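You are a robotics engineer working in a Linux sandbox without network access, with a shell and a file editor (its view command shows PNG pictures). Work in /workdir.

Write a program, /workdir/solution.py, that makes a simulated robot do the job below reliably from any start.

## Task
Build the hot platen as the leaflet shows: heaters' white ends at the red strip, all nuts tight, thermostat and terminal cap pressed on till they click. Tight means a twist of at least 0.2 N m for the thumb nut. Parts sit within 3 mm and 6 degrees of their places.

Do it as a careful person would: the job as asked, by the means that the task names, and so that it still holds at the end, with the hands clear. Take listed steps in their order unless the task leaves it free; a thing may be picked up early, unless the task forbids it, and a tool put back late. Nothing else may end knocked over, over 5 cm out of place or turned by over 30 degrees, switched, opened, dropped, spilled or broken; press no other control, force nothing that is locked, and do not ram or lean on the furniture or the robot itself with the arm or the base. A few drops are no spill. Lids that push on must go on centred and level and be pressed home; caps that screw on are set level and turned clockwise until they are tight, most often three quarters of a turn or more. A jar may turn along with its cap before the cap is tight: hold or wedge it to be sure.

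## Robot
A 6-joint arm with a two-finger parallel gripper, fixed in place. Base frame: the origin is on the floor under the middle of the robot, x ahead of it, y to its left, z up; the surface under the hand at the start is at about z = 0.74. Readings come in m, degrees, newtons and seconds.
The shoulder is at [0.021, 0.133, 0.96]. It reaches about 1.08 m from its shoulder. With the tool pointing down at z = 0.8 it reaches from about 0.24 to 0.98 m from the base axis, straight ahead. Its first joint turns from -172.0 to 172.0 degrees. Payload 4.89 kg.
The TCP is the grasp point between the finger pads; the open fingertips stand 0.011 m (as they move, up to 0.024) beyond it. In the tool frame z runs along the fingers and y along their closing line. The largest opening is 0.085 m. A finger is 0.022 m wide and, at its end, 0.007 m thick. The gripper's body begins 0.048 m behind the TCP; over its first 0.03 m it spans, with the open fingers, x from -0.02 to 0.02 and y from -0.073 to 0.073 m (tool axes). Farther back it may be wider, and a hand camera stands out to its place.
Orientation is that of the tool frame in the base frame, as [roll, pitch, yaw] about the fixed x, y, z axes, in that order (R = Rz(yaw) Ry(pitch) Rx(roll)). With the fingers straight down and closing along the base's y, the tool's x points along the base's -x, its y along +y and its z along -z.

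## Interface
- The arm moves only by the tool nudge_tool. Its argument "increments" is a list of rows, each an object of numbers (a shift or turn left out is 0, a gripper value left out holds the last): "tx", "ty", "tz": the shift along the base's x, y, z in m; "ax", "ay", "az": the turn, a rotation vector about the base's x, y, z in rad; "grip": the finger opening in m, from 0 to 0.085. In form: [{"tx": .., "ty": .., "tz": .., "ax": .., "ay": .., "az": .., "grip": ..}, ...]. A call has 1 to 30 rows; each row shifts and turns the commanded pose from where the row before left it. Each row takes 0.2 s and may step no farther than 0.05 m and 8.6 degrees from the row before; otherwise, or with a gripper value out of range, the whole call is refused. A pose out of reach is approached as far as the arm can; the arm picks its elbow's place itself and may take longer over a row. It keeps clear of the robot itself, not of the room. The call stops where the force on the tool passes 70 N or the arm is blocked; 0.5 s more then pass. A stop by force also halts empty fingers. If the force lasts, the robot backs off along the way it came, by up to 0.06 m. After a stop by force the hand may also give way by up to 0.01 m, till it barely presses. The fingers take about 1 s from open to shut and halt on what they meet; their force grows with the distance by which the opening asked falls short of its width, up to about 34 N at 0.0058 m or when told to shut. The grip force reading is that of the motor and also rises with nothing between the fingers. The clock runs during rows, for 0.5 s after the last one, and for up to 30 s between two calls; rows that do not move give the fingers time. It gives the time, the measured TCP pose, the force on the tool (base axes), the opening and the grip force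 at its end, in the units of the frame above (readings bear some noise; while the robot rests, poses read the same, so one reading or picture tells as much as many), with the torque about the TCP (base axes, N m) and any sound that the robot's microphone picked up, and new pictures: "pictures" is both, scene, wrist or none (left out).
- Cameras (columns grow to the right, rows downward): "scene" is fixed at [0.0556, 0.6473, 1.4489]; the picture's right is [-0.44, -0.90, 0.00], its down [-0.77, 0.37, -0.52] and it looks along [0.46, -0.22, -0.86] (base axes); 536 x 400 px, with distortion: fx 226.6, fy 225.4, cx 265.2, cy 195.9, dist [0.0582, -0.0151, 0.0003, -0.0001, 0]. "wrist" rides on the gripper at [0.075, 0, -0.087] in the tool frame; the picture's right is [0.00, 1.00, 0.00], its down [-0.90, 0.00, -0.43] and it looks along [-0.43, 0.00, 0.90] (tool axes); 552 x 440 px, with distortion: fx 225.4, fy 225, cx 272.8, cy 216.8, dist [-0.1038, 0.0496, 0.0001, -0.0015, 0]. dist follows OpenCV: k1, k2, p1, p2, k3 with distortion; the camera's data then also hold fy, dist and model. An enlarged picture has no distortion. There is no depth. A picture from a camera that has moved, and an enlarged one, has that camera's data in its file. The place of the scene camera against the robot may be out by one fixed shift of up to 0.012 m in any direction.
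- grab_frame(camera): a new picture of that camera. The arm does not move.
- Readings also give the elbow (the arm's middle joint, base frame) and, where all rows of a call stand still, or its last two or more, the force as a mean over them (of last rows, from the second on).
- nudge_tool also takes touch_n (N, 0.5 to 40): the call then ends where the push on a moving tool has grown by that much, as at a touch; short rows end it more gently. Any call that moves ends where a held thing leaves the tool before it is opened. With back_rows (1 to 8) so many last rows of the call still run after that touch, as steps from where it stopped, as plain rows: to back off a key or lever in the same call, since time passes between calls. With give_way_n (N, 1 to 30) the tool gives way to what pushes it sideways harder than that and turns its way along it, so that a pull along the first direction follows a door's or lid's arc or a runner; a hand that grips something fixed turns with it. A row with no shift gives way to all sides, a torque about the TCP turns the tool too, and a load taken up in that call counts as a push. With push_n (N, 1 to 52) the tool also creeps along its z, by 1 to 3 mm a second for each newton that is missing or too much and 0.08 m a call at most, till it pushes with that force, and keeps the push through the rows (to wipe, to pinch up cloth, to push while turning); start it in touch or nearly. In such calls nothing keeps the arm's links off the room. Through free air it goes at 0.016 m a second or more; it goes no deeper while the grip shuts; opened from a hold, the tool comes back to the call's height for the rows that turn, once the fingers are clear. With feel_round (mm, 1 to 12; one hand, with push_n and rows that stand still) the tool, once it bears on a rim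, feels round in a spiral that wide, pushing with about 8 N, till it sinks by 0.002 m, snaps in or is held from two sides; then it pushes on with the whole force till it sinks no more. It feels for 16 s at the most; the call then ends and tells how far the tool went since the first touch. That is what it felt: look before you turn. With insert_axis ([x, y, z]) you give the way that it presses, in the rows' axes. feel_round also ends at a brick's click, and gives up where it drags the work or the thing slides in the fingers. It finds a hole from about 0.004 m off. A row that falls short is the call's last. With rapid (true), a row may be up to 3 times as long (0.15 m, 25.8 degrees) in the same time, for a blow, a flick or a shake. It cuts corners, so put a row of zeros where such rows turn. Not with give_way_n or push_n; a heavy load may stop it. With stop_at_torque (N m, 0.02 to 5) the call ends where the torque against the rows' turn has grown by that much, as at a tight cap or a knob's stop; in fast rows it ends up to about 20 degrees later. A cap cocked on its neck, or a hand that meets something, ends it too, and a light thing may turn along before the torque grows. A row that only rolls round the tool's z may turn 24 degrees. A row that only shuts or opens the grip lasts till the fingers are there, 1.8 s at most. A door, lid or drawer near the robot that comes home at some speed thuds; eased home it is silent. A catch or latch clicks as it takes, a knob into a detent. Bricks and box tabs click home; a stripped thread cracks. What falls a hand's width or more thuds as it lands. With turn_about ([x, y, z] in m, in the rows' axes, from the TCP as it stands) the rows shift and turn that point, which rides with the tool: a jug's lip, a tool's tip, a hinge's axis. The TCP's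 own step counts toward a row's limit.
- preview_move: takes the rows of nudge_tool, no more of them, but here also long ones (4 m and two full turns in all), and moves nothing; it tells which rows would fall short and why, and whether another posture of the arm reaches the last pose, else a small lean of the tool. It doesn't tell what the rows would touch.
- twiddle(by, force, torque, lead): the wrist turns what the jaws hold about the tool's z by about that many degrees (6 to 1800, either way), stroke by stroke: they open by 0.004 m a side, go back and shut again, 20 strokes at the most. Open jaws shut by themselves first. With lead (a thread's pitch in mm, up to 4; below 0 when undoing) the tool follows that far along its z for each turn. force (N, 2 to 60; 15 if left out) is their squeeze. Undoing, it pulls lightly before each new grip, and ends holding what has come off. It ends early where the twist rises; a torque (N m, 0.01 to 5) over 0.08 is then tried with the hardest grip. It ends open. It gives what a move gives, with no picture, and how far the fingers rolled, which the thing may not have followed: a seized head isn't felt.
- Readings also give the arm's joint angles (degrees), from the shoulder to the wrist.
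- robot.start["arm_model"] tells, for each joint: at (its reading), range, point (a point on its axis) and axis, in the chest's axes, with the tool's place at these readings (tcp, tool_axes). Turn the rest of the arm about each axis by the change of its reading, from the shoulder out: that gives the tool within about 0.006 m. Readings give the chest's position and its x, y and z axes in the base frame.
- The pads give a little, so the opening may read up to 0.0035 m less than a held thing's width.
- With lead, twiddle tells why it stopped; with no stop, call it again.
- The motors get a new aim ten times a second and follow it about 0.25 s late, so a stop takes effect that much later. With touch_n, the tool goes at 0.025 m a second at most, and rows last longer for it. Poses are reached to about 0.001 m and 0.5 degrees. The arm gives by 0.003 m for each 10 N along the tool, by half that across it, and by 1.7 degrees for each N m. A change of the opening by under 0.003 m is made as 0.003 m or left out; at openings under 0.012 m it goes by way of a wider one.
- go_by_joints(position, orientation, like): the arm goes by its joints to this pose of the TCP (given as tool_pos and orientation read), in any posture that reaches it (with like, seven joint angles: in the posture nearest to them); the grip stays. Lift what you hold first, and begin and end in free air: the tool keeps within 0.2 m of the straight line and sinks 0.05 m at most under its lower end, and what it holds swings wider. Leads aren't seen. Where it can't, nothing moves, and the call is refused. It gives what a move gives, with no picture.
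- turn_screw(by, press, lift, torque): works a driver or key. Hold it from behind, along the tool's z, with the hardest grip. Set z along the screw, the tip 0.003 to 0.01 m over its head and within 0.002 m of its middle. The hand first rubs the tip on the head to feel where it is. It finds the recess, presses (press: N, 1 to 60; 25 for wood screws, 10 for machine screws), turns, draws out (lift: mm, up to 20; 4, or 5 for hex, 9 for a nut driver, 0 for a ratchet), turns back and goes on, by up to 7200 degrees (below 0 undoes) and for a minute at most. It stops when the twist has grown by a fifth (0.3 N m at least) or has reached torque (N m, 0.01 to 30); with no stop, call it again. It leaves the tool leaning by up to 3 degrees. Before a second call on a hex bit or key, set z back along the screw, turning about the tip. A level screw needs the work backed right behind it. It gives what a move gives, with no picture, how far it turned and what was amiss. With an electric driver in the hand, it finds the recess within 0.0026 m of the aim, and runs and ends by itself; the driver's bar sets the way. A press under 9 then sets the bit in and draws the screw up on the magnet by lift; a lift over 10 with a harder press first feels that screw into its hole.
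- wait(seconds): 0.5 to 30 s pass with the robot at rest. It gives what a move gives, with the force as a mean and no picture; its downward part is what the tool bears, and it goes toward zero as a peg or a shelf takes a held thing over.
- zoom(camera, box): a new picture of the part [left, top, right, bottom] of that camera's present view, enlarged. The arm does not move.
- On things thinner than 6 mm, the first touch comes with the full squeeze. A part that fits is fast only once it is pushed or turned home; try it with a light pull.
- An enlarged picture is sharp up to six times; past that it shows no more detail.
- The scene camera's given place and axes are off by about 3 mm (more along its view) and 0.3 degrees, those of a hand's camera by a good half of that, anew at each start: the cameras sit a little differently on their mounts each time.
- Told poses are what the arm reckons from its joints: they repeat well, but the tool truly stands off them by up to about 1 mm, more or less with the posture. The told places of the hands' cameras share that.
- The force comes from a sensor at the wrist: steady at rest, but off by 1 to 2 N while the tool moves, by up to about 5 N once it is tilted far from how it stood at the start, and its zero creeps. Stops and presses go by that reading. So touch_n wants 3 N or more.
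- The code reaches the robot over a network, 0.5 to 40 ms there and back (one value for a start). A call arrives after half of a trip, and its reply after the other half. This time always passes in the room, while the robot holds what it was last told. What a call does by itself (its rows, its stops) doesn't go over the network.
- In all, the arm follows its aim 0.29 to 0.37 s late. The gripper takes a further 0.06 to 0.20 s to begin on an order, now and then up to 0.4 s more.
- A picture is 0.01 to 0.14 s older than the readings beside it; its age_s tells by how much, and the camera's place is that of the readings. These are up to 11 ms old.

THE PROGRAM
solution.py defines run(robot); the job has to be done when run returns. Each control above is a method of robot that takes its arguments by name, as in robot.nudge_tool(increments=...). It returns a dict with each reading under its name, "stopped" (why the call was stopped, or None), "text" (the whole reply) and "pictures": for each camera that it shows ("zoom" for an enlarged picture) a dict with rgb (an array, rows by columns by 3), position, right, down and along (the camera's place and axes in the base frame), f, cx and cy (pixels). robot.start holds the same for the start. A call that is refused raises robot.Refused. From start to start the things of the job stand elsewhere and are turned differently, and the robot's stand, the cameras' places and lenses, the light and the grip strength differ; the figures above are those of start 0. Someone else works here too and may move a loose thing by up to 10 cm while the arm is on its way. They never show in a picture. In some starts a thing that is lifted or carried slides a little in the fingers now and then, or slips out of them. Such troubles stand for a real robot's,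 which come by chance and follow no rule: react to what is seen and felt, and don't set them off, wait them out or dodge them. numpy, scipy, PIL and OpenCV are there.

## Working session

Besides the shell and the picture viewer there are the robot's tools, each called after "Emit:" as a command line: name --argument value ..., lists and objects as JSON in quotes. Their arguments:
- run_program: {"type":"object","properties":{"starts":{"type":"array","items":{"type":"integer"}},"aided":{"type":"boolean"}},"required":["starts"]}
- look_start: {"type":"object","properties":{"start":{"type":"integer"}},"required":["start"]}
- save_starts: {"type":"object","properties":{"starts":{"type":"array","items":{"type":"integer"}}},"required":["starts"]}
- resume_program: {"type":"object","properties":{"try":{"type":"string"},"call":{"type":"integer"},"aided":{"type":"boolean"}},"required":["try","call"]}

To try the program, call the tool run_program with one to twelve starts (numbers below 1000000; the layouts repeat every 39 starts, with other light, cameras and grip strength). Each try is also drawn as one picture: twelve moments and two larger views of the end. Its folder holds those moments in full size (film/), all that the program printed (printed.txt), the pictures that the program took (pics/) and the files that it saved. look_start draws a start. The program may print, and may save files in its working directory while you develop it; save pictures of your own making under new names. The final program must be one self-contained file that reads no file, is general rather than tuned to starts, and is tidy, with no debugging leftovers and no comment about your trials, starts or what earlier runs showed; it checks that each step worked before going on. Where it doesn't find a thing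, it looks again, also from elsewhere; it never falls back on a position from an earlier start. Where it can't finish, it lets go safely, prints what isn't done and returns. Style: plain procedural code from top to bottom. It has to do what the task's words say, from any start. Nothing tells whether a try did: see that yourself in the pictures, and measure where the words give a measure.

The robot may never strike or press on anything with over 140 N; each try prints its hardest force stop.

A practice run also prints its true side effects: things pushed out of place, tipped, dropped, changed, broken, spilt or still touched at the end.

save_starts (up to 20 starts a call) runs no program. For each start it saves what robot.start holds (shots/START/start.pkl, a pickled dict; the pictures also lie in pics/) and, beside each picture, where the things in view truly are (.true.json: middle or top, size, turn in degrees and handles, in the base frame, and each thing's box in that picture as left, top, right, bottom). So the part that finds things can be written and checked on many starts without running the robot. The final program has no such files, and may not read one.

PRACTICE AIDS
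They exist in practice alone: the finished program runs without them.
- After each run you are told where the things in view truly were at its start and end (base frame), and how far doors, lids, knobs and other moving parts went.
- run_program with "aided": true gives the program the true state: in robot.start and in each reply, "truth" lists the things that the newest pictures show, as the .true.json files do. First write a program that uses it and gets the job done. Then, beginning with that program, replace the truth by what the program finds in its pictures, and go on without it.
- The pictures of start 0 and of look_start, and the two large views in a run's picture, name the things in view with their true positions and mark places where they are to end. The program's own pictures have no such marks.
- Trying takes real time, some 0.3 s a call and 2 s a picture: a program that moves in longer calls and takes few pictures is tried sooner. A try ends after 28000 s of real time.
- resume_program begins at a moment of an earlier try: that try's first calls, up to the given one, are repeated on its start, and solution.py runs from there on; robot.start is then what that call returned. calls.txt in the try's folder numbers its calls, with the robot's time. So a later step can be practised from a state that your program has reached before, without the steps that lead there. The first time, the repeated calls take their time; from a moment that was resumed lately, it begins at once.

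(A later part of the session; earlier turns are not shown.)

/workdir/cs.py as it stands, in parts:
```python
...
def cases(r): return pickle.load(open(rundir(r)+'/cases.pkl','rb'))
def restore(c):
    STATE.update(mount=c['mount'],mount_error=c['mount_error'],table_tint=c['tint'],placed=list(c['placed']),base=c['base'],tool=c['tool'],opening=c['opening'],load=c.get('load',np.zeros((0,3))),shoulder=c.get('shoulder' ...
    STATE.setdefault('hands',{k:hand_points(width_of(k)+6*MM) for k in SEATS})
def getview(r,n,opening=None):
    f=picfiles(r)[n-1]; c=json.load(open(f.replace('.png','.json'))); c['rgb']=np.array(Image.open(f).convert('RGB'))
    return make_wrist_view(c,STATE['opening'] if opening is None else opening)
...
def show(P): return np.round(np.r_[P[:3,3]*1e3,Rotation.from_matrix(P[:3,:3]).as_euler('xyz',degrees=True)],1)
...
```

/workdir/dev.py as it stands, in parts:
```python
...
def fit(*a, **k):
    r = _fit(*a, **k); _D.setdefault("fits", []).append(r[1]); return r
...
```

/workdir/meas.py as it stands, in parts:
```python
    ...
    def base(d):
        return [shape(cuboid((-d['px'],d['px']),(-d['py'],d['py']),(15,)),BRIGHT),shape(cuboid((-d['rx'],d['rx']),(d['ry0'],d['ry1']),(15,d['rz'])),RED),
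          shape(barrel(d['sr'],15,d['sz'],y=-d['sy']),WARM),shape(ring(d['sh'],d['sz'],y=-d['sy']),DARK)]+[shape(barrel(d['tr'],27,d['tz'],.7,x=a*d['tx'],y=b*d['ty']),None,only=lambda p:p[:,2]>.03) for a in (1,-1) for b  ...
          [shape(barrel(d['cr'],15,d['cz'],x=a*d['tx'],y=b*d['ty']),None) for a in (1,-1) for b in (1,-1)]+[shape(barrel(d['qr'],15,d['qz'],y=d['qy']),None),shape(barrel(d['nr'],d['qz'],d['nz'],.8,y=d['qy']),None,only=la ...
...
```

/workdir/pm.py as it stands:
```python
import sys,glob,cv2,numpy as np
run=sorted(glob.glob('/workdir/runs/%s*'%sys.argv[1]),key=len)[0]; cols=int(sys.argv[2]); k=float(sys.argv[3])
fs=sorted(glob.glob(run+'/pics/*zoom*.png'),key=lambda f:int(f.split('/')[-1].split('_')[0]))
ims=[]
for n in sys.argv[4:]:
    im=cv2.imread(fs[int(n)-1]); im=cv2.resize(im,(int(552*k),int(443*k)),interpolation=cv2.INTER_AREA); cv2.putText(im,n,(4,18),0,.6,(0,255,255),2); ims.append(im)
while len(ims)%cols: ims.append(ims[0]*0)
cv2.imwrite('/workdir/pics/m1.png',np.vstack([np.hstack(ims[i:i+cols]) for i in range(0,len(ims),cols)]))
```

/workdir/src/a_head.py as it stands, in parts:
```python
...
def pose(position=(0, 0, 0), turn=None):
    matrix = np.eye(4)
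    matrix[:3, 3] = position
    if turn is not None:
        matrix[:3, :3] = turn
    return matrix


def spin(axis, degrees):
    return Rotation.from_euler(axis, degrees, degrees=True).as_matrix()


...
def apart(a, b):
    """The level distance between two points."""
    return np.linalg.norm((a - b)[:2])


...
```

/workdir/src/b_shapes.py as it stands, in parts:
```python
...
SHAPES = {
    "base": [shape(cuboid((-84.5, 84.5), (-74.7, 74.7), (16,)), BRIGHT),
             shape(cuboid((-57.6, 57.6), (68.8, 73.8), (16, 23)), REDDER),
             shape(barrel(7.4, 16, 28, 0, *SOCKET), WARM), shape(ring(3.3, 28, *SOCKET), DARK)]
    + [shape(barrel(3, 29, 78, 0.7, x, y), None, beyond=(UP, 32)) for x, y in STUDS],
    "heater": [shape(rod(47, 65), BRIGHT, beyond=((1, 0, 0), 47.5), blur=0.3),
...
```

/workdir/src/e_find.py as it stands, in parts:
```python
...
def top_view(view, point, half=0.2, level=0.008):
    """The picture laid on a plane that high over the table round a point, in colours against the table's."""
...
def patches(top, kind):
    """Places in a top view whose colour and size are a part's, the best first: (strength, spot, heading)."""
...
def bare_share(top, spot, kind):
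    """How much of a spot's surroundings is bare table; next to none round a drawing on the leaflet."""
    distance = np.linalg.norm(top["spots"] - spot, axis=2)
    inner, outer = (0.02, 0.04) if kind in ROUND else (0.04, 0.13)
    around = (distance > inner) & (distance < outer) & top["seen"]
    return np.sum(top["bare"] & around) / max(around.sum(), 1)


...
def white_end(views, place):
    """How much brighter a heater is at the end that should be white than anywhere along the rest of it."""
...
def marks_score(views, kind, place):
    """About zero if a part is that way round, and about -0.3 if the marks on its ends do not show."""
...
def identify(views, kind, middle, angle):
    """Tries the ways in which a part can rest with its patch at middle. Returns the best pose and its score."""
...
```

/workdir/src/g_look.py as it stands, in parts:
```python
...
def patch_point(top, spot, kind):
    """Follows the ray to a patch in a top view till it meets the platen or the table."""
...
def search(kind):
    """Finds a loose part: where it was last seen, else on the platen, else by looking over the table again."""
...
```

View /workdir/pics/m1.png

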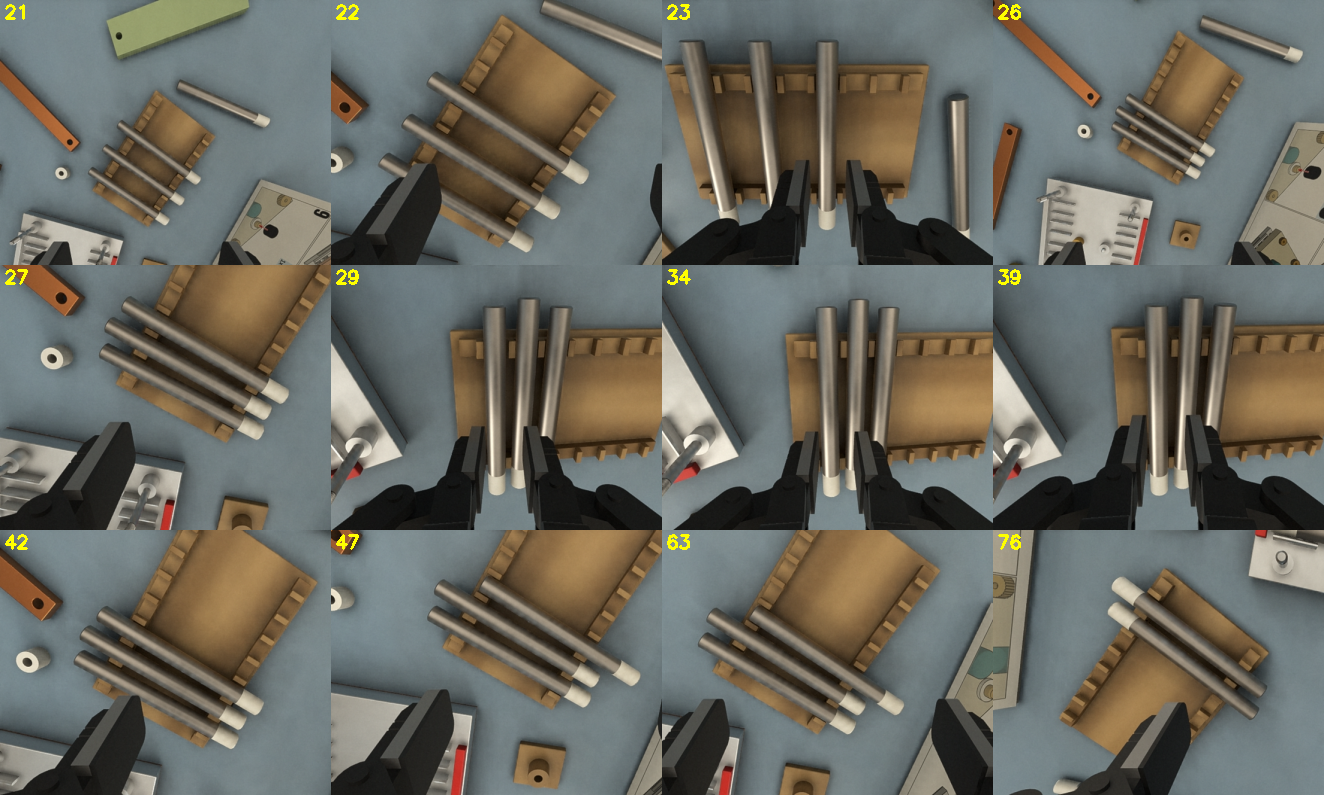

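```bash
cd /workdir && python pm.py 019_start8 4 0.6 95 97 109 113 140 141 144 150 191 205 206 223 && grep -n "shove\|touch_n': 8" runs/019_start8/log.txt | cut -c1-170; sed -n '/p204 /,$p' runs/019_start8/log.txt | grep -v drift | cut -c1-210 | head -30
```

```text
98:   190 c117 p43  shove  -> None 
167:   296 c181 p64  shove  -> None 
260:   439 c271 p92  shove  -> None 
324:   544 c330 p110  shove  -> None 
   970 c611 p204   offset_in_seat thermostat (0,20,26,0) 0 -> [-0.2 0. 0.6 -0.3 0.1 -0. ] 
   970 c611 p204   offset_in_seat  best 1.00 of 2
   970 c611 p204       vs truth [ 0.6 -0.5  0.7] tilt 0 0.4
   970 c611 p204  finish  -> True 
   970 c611 p204 add_part  -> True 
   970 c611 p204 sightings ({},{},{},{},{},{}) sensor -> (([712 492 760],0)) 
   970 c611 p204 > inspect sensor [712 492 760]
   974 c613 p205  sightings ({}) sensor -> () 
   974 c613 p205 inspect  -> None 
   974 c613 p205 > inspect sensor [531 487 740]
   976 c615 p206  sightings ({}) sensor -> () 
   976 c615 p206 inspect  -> None 
   976 c615 p206 > survey (0.6,0.92) -3
  1016 c647 p222 survey  -> None 
  1016 c647 p222 sightings ({},{},{},{},{},{}) sensor -> (([712 492 760],0)) 
  1016 c647 p222 > inspect sensor [712 492 760]
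  1020 c649 p223  sightings ({}) sensor -> () 
  1020 c649 p223 inspect  -> None 
  1020 c649 p223 > inspect sensor [531 487 740]
  1022 c651 p224  sightings ({}) sensor -> () 
  1022 c651 p224 inspect  -> None 
  1022 c651 p224 > survey (0.48,0.75,1) 10
  1092 c711 p254 survey  -> None 
  1092 c711 p254 sightings ({},{},{},{},{},{}) sensor -> (([712 492 760],0)) 
  1092 c711 p254 > inspect sensor [712 492 760]
  1098 c713 p255  sightings ({}) sensor -> () 
  1098 c713 p255 inspect  -> None 
  1098 c713 p255 > inspect sensor [531 487 740]
  1100 c715 p256  sightings ({}) sensor -> () 
  1100 c715 p256 inspect  -> None 
```

View /workdir/pics/m1.png

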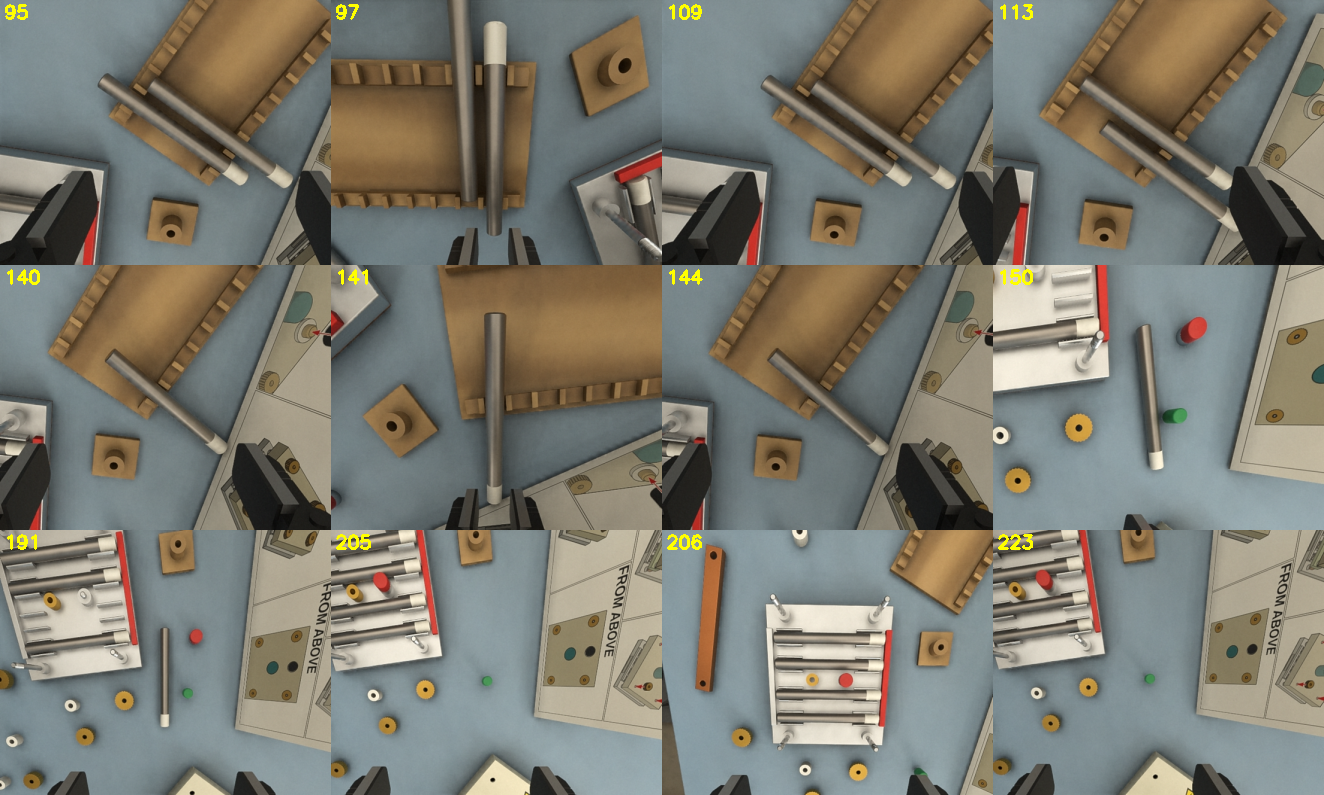

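```bash
cd /workdir && cat > t16.py <<'EOF'
exec(open('cs.py').read())
r='019_start8'
C=cases(r)
c=[c for c in C if c['pic']==205 and c['name']=='inspect'][0]; restore(c); v=getview(r,205,.085)
top=top_view(v,c['args'][1])
for p in patches(top,'sensor'):
    m=patch_point(top,p[1],'sensor'); P,s=identify([v],'sensor',m,0); print(p,bare_share(top,p[1],'sensor'),s, P is not None and show(P))
g=pose([.712,.492,.74]); print(fit([v],SHAPES['sensor'],g,(4,4,4,1,1,0),(4,2.5,1.5,.7))[1], marks_score([v],'sensor',g))
cell=np.unravel_index(np.argmin(np.linalg.norm(top['spots']-[.712,.492,.748],axis=2)),top['seen'].shape)
print(top['tint'][cell[0]-4:cell[0]+5,cell[1]-4:cell[1]+5,0]);print(top['tint'][cell[0]-4:cell[0]+5,cell[1]-4:cell[1]+5,1])
EOF
python t16.py; sed -n '/p150 /,/p166 /p' runs/019_start8/log.txt | grep -v drift | cut -c1-190 | head -44
```

```text
(np.float32(1.0000001), array([0.71, 0.49, 0.75]), 0) 1.0 0.4 [712.1 490.8 739.4   0.   -0.1  -0. ]
(np.float32(0.32264143), array([0.78, 0.59, 0.75]), 0) 0.0 0.10116948306842191 [793.6 598.4 760.2 179.3  89.9  40.7]
0.4 0.0
[[-0.    0.   -0.01 -0.02 -0.05 -0.05 -0.02 -0.   -0.  ]
 [ 0.   -0.01 -0.06 -0.19 -0.32 -0.34 -0.22 -0.09 -0.01]
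 [ 0.   -0.05 -0.25 -0.49 -0.53 -0.54 -0.5  -0.34 -0.12]
 [-0.01 -0.12 -0.46 -0.54 -0.54 -0.56 -0.56 -0.5  -0.28]
 [-0.01 -0.17 -0.52 -0.54 -0.55 -0.56 -0.56 -0.55 -0.39]
 [-0.01 -0.12 -0.46 -0.53 -0.55 -0.56 -0.56 -0.56 -0.4 ]
 [-0.   -0.04 -0.27 -0.5  -0.54 -0.55 -0.56 -0.53 -0.3 ]
 [-0.01 -0.01 -0.07 -0.3  -0.46 -0.51 -0.5  -0.35 -0.11]
 [-0.    0.   -0.01 -0.05 -0.13 -0.19 -0.16 -0.06 -0.01]]
[[-0.01 -0.   -0.01 -0.02 -0.05 -0.05 -0.02 -0.    0.  ]
 [-0.01 -0.01 -0.06 -0.17 -0.28 -0.29 -0.19 -0.08 -0.01]
 [-0.01 -0.05 -0.21 -0.44 -0.51 -0.52 -0.48 -0.32 -0.12]
 [-0.02 -0.11 -0.39 -0.51 -0.54 -0.55 -0.55 -0.49 -0.28]
 [-0.01 -0.14 -0.45 -0.52 -0.54 -0.55 -0.55 -0.53 -0.38]
 [-0.   -0.1  -0.41 -0.52 -0.55 -0.55 -0.56 -0.54 -0.38]
 [-0.01 -0.04 -0.23 -0.48 -0.54 -0.55 -0.55 -0.5  -0.29]
 [-0.   -0.01 -0.06 -0.27 -0.44 -0.49 -0.47 -0.32 -0.12]
 [-0.01  0.   -0.   -0.05 -0.13 -0.19 -0.15 -0.07 -0.03]]
   762 c467 p150  identify ([691.1 490.1 746.4 -0. -0.5 -39.2],1.05)
   762 c467 p150  identify ([691.1 490.1 746.5 -0. -0.5 -39.2],1.03)
   762 c467 p150 inspect  -> ([691.1 490.1 746.4 -0. -0.5 -39.2],({},{})) 
   762 c467 p150     vs truth [ 0.1 -0.9  0.4] tilt 72 0.5
   762 c467 p150 > add_part heater [691.1 490.1 746.4 -0. -0.5 -39.2] ({},{})
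   762 c467 p150  plan_grasp  -> (18.8,[689.8 491.2 766.9 180. 5. 140.8],0,[ 541.1 473.8 782.8 180.  4.5 -135.2]) 
   765 c469 p151  resting_places  -> ([677.1 486.1 746.2 0. 0. 127.8],[677.1 486.1 746.2 0. 0. -52.2]) 
   765 c469 p151  plan_grasp  -> (4.2,[684.9 495.2 766.8 180. 0. 140.8],1,[672.3 492.3 766.6 180. -0.5 127.8]) 
   771 c473 p152   refit  -> ([690.7 490.3 746.3 -0. -0.4 -39. ],0.765) 
   771 c473 p152       vs truth [-0.3 -0.7  0.3] tilt 72 0.4
   776 c476 p152  take  -> [ -8. -0. 20.8 180. 0.5 180. ] 
   776 c477 p153  measure_held [ -7.8 0.1 20.8 -180.  0.6 -179.8] d[-0.2 0.1 -0. -0. -0.1 -0.2] best 0.91 of 2
   776 c477 p153      vs truth [-0.2 -0.5  0.5] tilt 73 0.5
   787 c483 p153  set_down  -> None 
   787 c483 p153 add_part  -> None 
   790 c485 p154 recover_base  -> True 
   790 c485 p154 recover_base [-0. 0. 0. -0. 0. 0.1] best 0.84 of 22
   790 c485 p154 > inspect heater [677 486 746]
   793 c487 p155  sightings ({}) heater -> () 
   793 c487 p155 inspect  -> None 
   793 c487 p155 > inspect heater [583 853 752]
   796 c489 p156  sightings ({}) heater -> () 
   796 c489 p156 inspect  -> None 
   796 c489 p156 > inspect heater [512 699 752]
   799 c491 p157  sightings ({}) heater -> (([657 687 752],128)) 
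   802 c493 p158  sightings ({}) heater -> (([666 500 752],128)) 
   804 c495 p159  identify ([671.2 495. 746.1 -0. 3.4 -50.5],0.287)
   804 c495 p159  identify ([666.5 499.5 748.7 -0. -0.1 128.1],0.428)
   804 c495 p159 inspect  -> None 
   804 c495 p159 > inspect heater [371 762 752]
   808 c497 p160  sightings ({}) heater -> () 
   808 c497 p160 inspect  -> None 
   808 c497 p160 > inspect heater [681 655 752]
   811 c499 p161  sightings ({}) heater -> () 
   811 c499 p161 inspect  -> None 
   811 c499 p161 > inspect heater [553 694 752]
   814 c501 p162  sightings ({}) heater -> (([487 556 764],44)) 
   816 c503 p163  sightings ({}) heater -> () 
   816 c503 p163 inspect  -> None 
   816 c503 p163 > inspect heater [398 784 752]
   819 c505 p164  sightings ({}) heater -> () 
   819 c505 p164 inspect  -> None 
   819 c505 p164 > inspect heater [591 769 752]
   822 c507 p165  sightings ({}) heater -> () 
```

```bash
cd /workdir && python pm.py 019_start8 3 0.8 155 158 159 169 191 192 && cat > t17.py <<'EOF'
exec(open('cs.py').read())
r='019_start8'
C=cases(r)
for n in (155,158,159,191,192):
    c=[c for c in C if c['pic']>=n and c['name']=='inspect'][0]; restore(c); v=getview(r,n,.085)
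    top=top_view(v,np.array([.672,.492,.746]))
    for p in patches(top,'heater'):
        if apart(p[1],np.array([.672,.492,0]))>.03: continue
        m=patch_point(top,p[1],'heater'); P,s=identify([v],'heater',m,p[2]); print(n,p,bare_share(top,p[1],'heater'),s, P is not None and show(P))
    for a in (-50.5,129.5):
        g=pose([.674,.492,.7462],spin('z',a)); P,s=fit([v],SHAPES['heater'],g,(4,4,4,1,6,4),(4,2.5,1.5,.7)); print('  ',a,show(P),s,white_end([v],P))
EOF
python t17.py; grep -n "p19[0-3] " runs/019_start8/log.txt | cut -c1-150 | tail -9
```

```text
155 (np.float32(0.99573255), array([0.68, 0.48, 0.75]), np.int64(128)) 0.7463308872581721 0.9976820953634401 [677.9 486.1 748.2  -0.   -3.2 -52. ]
   -50.5 [673.7 491.6 745.9  -0.    0.2 -51.9] 0.7054533278117455 0.37260294
   129.5 [673.3 492.3 745.4   0.   -1.1 128.3] 0.6615765193633906 -0.013832092
158 (np.float32(0.64081544), array([0.67, 0.5 , 0.75]), np.int64(128)) 0.6281153282293533 0.5961598824290568 [666.3 499.4 751.1   0.   -0.2 -51.9]
   -50.5 [672.2 492.6 745.1   0.   -0.7 -51.9] 0.7659575441051073 0.25
   129.5 [673.5 490.9 745.6   0.   -0.1 128.1] 0.6086849567384663 -0.16163015
159 (np.float32(0.99898696), array([0.68, 0.49, 0.75]), np.int64(128)) 0.6936143721095696 0.9961538223119882 [677.7 486.  747.1   0.   -2.1 -52.8]
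   -50.5 [674.3 491.4 745.8   0.   -1.2 -52.5] 0.6657792072753762 0.35194826
   129.5 [673.7 491.7 746.5  -0.    1.5 127.4] 0.5742808434113091 -0.0030784607
191 (np.float32(0.9967737), array([0.68, 0.49, 0.75]), np.int64(128)) 0.7379919946631087 1.0895972915943837 [677.9 486.2 748.7  -0.   -4.4 -52.1]
   -50.5 [674.4 491.  744.4   0.   -1.4 -51.9] 0.7790627975712958 0.45
   129.5 [673.6 491.9 746.4  -0.    0.9 128.2] 0.6797638300478609 -0.010507107
192 (np.float32(0.9982559), array([0.68, 0.49, 0.75]), np.int64(128)) 0.7073275862068965 0.9172955736424189 [677.3 485.7 746.9   0.   -1.9 -52.6]
   -50.5 [673.9 491.1 745.5   0.   -1.1 -52.4] 0.5380621924027466 0.41413736
   129.5 [673.7 491.5 745.3   0.   -0.4 128.2] 0.4394015797000353 -0.021499157
540:   898 c561 p192  identify ([678.1 485.6 745.4 -0. -0.1 -51.8],0.871)
541:   898 c561 p192  identify ([678. 485.6 745.6 -0. 0. -51.8],0.875)
542:   898 c561 p192 inspect  -> ([678. 485.6 745.6 -0. 0. -51.8],({},{})) 
543:   898 c561 p192     vs truth [ 0.  -0.4 -0.4] tilt 72 0.0
544:   898 c561 p192 > add_part heater [678. 485.6 745.6 -0. 0. -51.8] ({},{})
545:   898 c561 p192  plan_grasp  -> (5.86,[678. 485.6 766.1 180. 0. 128.2],0,[ 542.1 474.9 782.7 180.  0. -135.2]) 
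546:   905 c565 p193   refit  -> ([678.3 485.3 745.7 -0. -0.1 -51.9],0.656) 
547:   905 c565 p193       vs truth [ 0.3 -0.7 -0.3] tilt 72 0.1
548:   910 c568 p193  take  -> [ -0.1 -0. 20.6 180. -0.1 180. ] 
```

View /workdir/pics/m1.png

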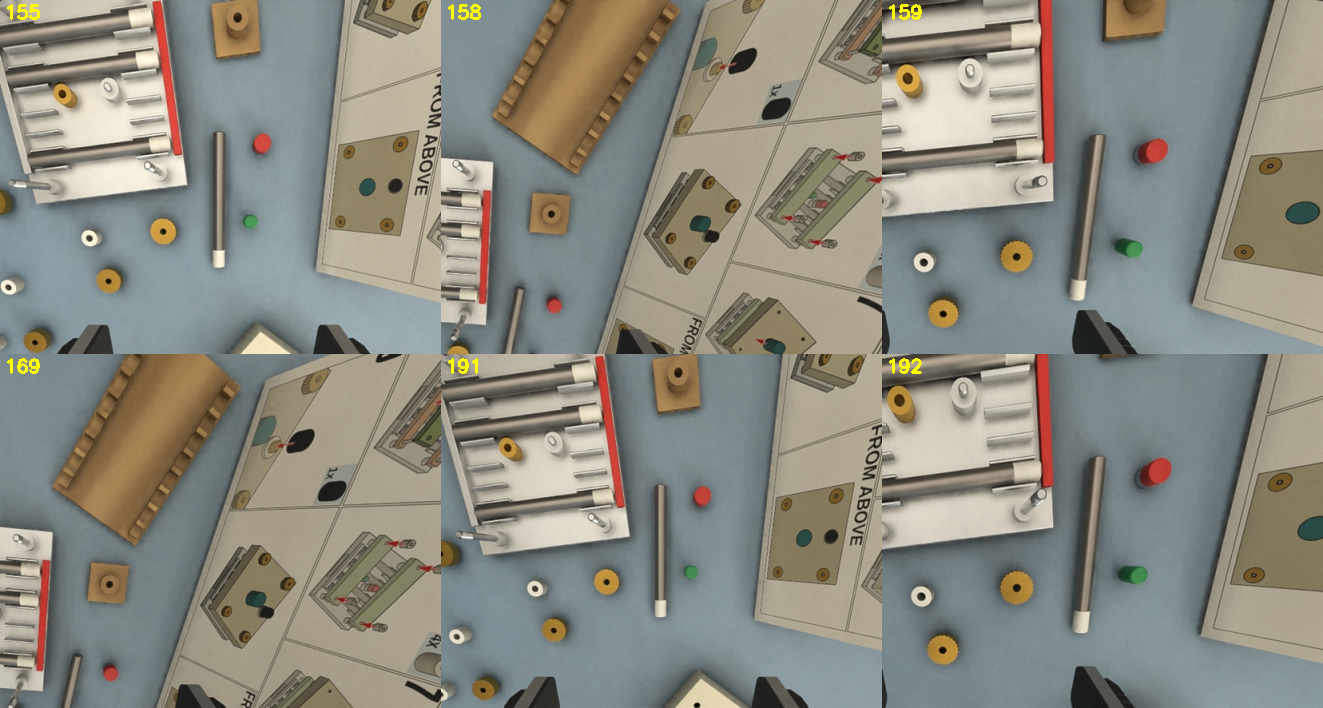

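```bash
cd /workdir && sed -n '/p183 > add_part/,$p' runs/019_start2/log.txt | grep -v drift | cut -c1-200; sed -n '/p150 > add_part/,$p' runs/019_start9/log.txt | grep -v drift | cut -c1-200; python pm.py 019_start2 4 0.6 187 188 189 192; cp pics/m1.png pics/m2.png; python pm.py 019_start9 4 0.6 150 151 153 154; python -c "
import cv2,numpy as np
cv2.imwrite('pics/m1.png',np.vstack([cv2.imread('pics/m2.png'),cv2.imread('pics/m1.png')]))"
```

```text
  1616 c633 p183 > add_part cap [676.1 188. 740. 0. 0. 0. ] ({},{})
  1616 c633 p183  plan_grasp  -> (1.21,[676.1 188. 769.2 180. 0. 180. ],0,[ 570.3 528. 841.3 -180.  0. -149.6]) 
  1626 c637 p184   refit  -> ([675.3 188.4 740. -0. -0. 0.1],1) 
  1626 c637 p184       vs truth [-0.7 -0.6 -0. ] tilt 0 0.0
  1631 c640 p184  take  -> [ -0. -0. 29.5 180. -0.1 180. ] 
  1633 c641 p184     . nudge_tool {} [161.4 -84.6  40.6] F [0.1, 0.7, -0.4]  0.0 thud  stopped in row 8: the held thing left the tool; the commanded pose is now t
  1633 c641 p184  line_up  -> ([ -0. -0. 29.5 180. -0.1 180. ],None) 
  1636 c643 p184 add_part  -> None 
  1639 c645 p185 recover_base  -> True 
  1639 c645 p185 recover_base [-0.6 0.1 -0. 0. -0. 0. ] best 0.97 of 3
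  1639 c645 p185 > inspect cap [605 418 740]
  1642 c647 p186  sightings ({}) cap -> (([609 310 752],0)) 
  1644 c649 p187  sightings ({}) cap -> (([608 309 752],0)) 
  1648 c653 p188  identify ([614.7 302.5 750.8 173.5 89.8 -53.5],0.9)
  1648 c653 p188  identify ([614.7 302.5 750.9 173.5 89.8 -53.5],0.9)
  1648 c653 p188 inspect  -> ([614.7 302.5 750.8 173.5 89.8 -53.5],({},{})) 
  1648 c653 p188     vs truth [-0.5 -0.9 -1.2] tilt 90 90.2
  1648 c653 p188 > add_part cap [614.7 302.5 750.8 173.5 89.8 -53.5] ({},{})
  1648 c653 p188  plan_grasp  -> (12.5,[601.3 316.8 768.1 180. -30. -47. ],0,[ 582.3 516.3 831.7 -180. 60.2 -44.6]) 
  1660 c657 p189   refit  -> ([615.1 302.6 750.9 130.5 90. -96.4],0.992) 
  1660 c657 p189       vs truth [-0.  -0.8 -1.1] tilt 90 90.0
  1662 c658 p189     . nudge_tool {'touch_n': 7} [ 159.4 -184.5  -61.3] F [0.6, -1.1, -1.0]  0.0304   stopped in row 8: the force on the tool changed by as much as was asked; th
  1665 c660 p189  take  -> None 
  1665 c660 p189 add_part  -> False 
  1668 c662 p190 recover_base  -> True 
  1668 c662 p190 recover_base [ 0.7 0.6 0. -0. 0. 0. ] best 0.97 of 3
  1668 c662 p190 > inspect cap [609 309 751]
  1670 c664 p191  sightings ({}) cap -> (([609 309 752],0)) 
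  1675 c668 p192  identify ([614.7 302.5 751.2 3.4 89.3 136.6],0.9)
  1675 c668 p192  identify ([614.7 302.4 751.2 3.4 89.4 136.6],0.9)
  1675 c668 p192 inspect  -> ([614.7 302.5 751.2 3.4 89.3 136.6],({},{})) 
  1675 c668 p192     vs truth [-0.5 -1.  -0.7] tilt 90 89.3
  1675 c668 p192 > add_part cap [614.7 302.5 751.2 3.4 89.3 136.6] ({},{})
  1675 c668 p192  plan_grasp  -> (32.4,[601.3 316.7 768.1 180. -30. -46.8],0,[ 582.8 516.7 831.9 -180. 59.3 -44.6]) 
  1677 c670 p193 END 19
   805 c493 p150 > add_part nut [718.2 331.8 740. 0. 0. 0. ] ({},{})
   805 c493 p150  plan_grasp  -> (0.876,[ 718.2 331.8 770.1 -180.  0. -165. ],0,[ 515.5 575.6 837.5 -180. -0. -89.8]) 
   813 c497 p151   refit  -> ([718. 331.8 740. -0. 0. -0.2],0.982) 
   818 c500 p151     . nudge_tool {} [ 186.8 -155.3  -38.7] F [-0.6, 0.2, -0.3] [-0.78, 0.07, -0.22] 0.0   stopped in row 4: the held thing left the tool; the commanded pose is now t
   818 c500 p151  take  -> [ -0.2 -0. 30.1 180. -0. 180. ] 
   822 c502 p151 add_part  -> None 
   825 c504 p152 recover_base  -> True 
   825 c504 p152 recover_base [ 0.7 -0.3 0. 0. 0. -0. ] best 0.94 of 3
   825 c504 p152 > inspect nut [718 332 740]
   828 c506 p153  sightings ({}) nut -> (([583 327 752],0),([733 299 752],0),([639 353 752],0),([625 246 752],0)) 
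   832 c510 p154  identify ([733. 298.2 755.5 179.8 -0.1 0. ],0.651)
   832 c510 p154  identify ([732.9 298.3 755.9 179.8 -0.1 0. ],0.628)
   832 c510 p154 inspect  -> ([733. 298.2 755.5 179.8 -0.1 0. ],({},{})) 
   832 c510 p154 > add_part nut [733. 298.2 755.5 179.8 -0.1 0. ] ({},{})
   832 c510 p154  plan_grasp  -> (inf,None,None,None) [5s cpu]
   840 c512 p155 END 15
```

View /workdir/pics/m1.png

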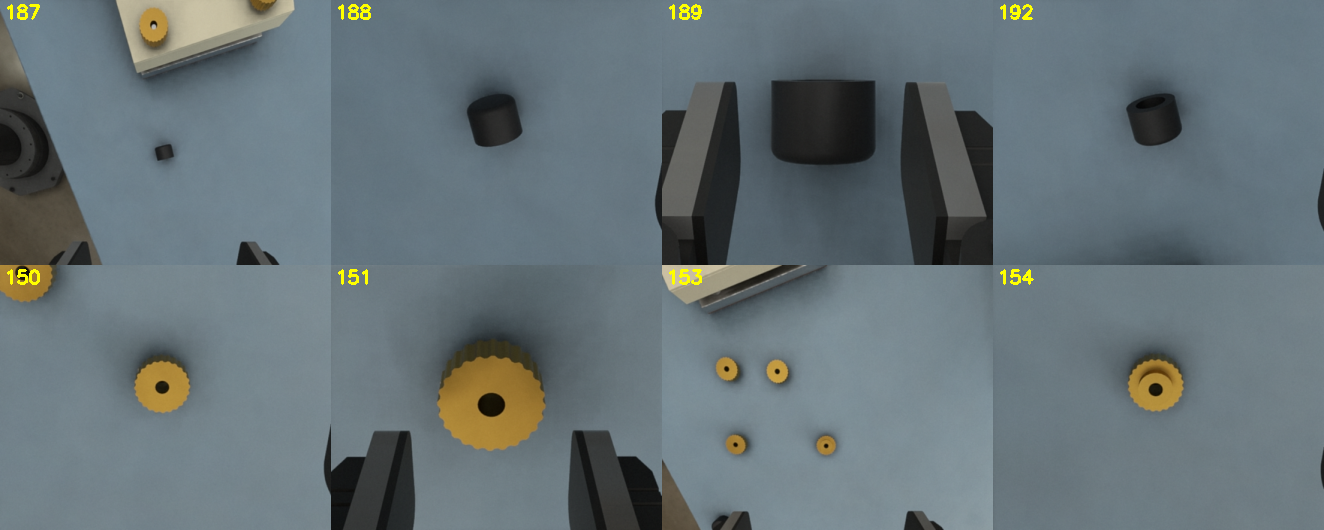

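```bash
cd /workdir && ls runs/019_start2 runs/019_start2/film; sed -n '655,661p' runs/019_start2/calls.txt | cut -c1-400; grep -n "line_up" runs/019_start2/log.txt | tail -2; grep -n "TAKEFAIL\|take  -> None" -B4 runs/019_start6/log.txt | cut -c1-200
```

```text
runs/019_start2:
calls.txt
cases.pkl
film
film.png
log.txt
pics
printed.txt
solution.py

runs/019_start2/film:
00_0s.png
01_45s.png
02_101s.png
03_147s.png
04_213s.png
05_299s.png
06_486s.png
07_689s.png
08_890s.png
09_1090s.png
10_1391s.png
11_1677s.png
655 1658.6 s nudge_tool
656 1659.9 s nudge_tool
657 1659.9 s zoom
658 1662.1 s nudge_tool
659 1663.0 s nudge_tool
660 1664.7 s nudge_tool
661 1667.6 s nudge_tool
587:  1419 c605 p177  line_up  -> ([ -0. -0.4 30. 180. -0.2 180. ],[ 443.2 502.2 837.2 180.  0.2 -134.5]) 
619:  1633 c641 p184  line_up  -> ([ -0. -0. 29.5 180. -0.1 180. ],None) 
554-  1419 c588 p175 inspect  -> ([527.2 339.9 740. 0. 0. -0. ],({},{})) 
555-  1419 c588 p175 > add_part nut [527.2 339.9 740. 0. 0. -0. ] ({},{})
556-  1419 c588 p175  plan_grasp  -> (1.23,[ 527.2 339.9 770.1 180.  0. -150. ],0,[ 373.6 503.7 838.7 -180. -0. -135.4]) 
557-  1428 c592 p176   refit  -> ([527.4 340.2 740. -0. 0. -0.6],1) 
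558:  1436 c596 p176  take  -> None 
```

```bash
cd /workdir && cat > slips.py <<'EOF'
import sys,glob,re,numpy as np
nums=lambda x:np.array([float(v) for v in re.findall(r'-?\d+\.?\d*',x)])
for d in sorted(sum([glob.glob('/workdir/runs/%s*'%p) for p in sys.argv[1:]],[])):
    try: L=open(d+'/log.txt').read().splitlines()
    except OSError: continue
    org=None;pend=None;seat=None;base=None
    for l in L:
        if 'calibrate [' in l: base=nums(l.split('[')[1].split(']')[0])
        if '> add_part' in l:
            kind=l.split('add_part ')[1].split()[0]; p=nums(l.split('[')[1].split(']')[0])
            if pend:
                a=np.radians(base[5]); q=p[:2]-base[:2]; loc=np.array([q[0]*np.cos(a)+q[1]*np.sin(a),-q[0]*np.sin(a)+q[1]*np.cos(a)])
                print(d.split('/')[-1],pend,'moved %.0f'%np.linalg.norm(p[:2]-org[:2]),'of %.0f'%np.linalg.norm(org[:2]-base[:2]),'lands',loc.round(),'z %.0f'%(p[2]-740),'rp',p[3:5].round()); pend=None
            org=p
        if 'left the' in l: pend=kind+' '+re.search(r'row \d+',l)[0]
EOF
python slips.py 017 018 019
```

```text
Traceback (most recent call last):
  File "/workdir/slips.py", line 10, in <module>
    kind=l.split('add_part ')[1].split()[0]; p=nums(l.split('[')[1].split(']')[0])
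                                                    ~~~~~~~~~~~~^^^
IndexError: list index out of range
```

```bash
cd /workdir && python slips.py 018 019
```

```text
018_start10 bar row 10 moved 266 of 387 lands [-152.  -12.] z 8 rp [0. 4.]
018_start10 cover row 4 moved 4 of 413 lands [399. 114.] z 0 rp [0. 0.]
018_start10 nut row 4 moved 9 of 163 lands [165.  45.] z 14 rp [-1. 90.]
018_start14 spacer row 4 moved 69 of 221 lands [159.  22.] z 0 rp [0. 0.]
018_start3 heater row 7 moved 84 of 217 lands [-126.   45.] z 18 rp [0. 5.]
018_start3 nut row 4 moved 1 of 149 lands [ 106. -105.] z 0 rp [0. 0.]
019_start0 heater row 4 moved 1 of 237 lands [-235.   24.] z 17 rp [-0. -1.]
019_start0 spacer row 4 moved 2 of 210 lands [132. 162.] z 0 rp [0. 0.]
019_start11 heater row 4 moved 1 of 144 lands [-143.   11.] z 18 rp [ 0. -0.]
019_start11 cover row 4 moved 2 of 386 lands [387. -21.] z 0 rp [0. 0.]
019_start15 spacer row 4 moved 4 of 155 lands [121. 103.] z 0 rp [0. 0.]
019_start2 cap row 8 moved 130 of 333 lands [191. -70.] z 11 rp [174.  90.]
019_start6 heater row 4 moved 1 of 160 lands [-147.   62.] z 18 rp [ 0. -0.]
019_start6 block row 3 moved 0 of 421 lands [-411.  -92.] z 0 rp [0. 0.]
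019_start8 heater row 6 moved 72 of 238 lands [-153.   65.] z 19 rp [-0. -0.]
019_start8 heater row 3 moved 1 of 202 lands [-98. 175.] z 17 rp [ 0. 10.]
019_start9 bar row 4 moved 3 of 313 lands [-310.   19.] z 0 rp [0. 0.]
019_start9 block row 5 moved 13 of 272 lands [-225. -137.] z 0 rp [0. 0.]
019_start9 nut row 4 moved 37 of 245 lands [278.   8.] z 16 rp [180.  -0.]
```

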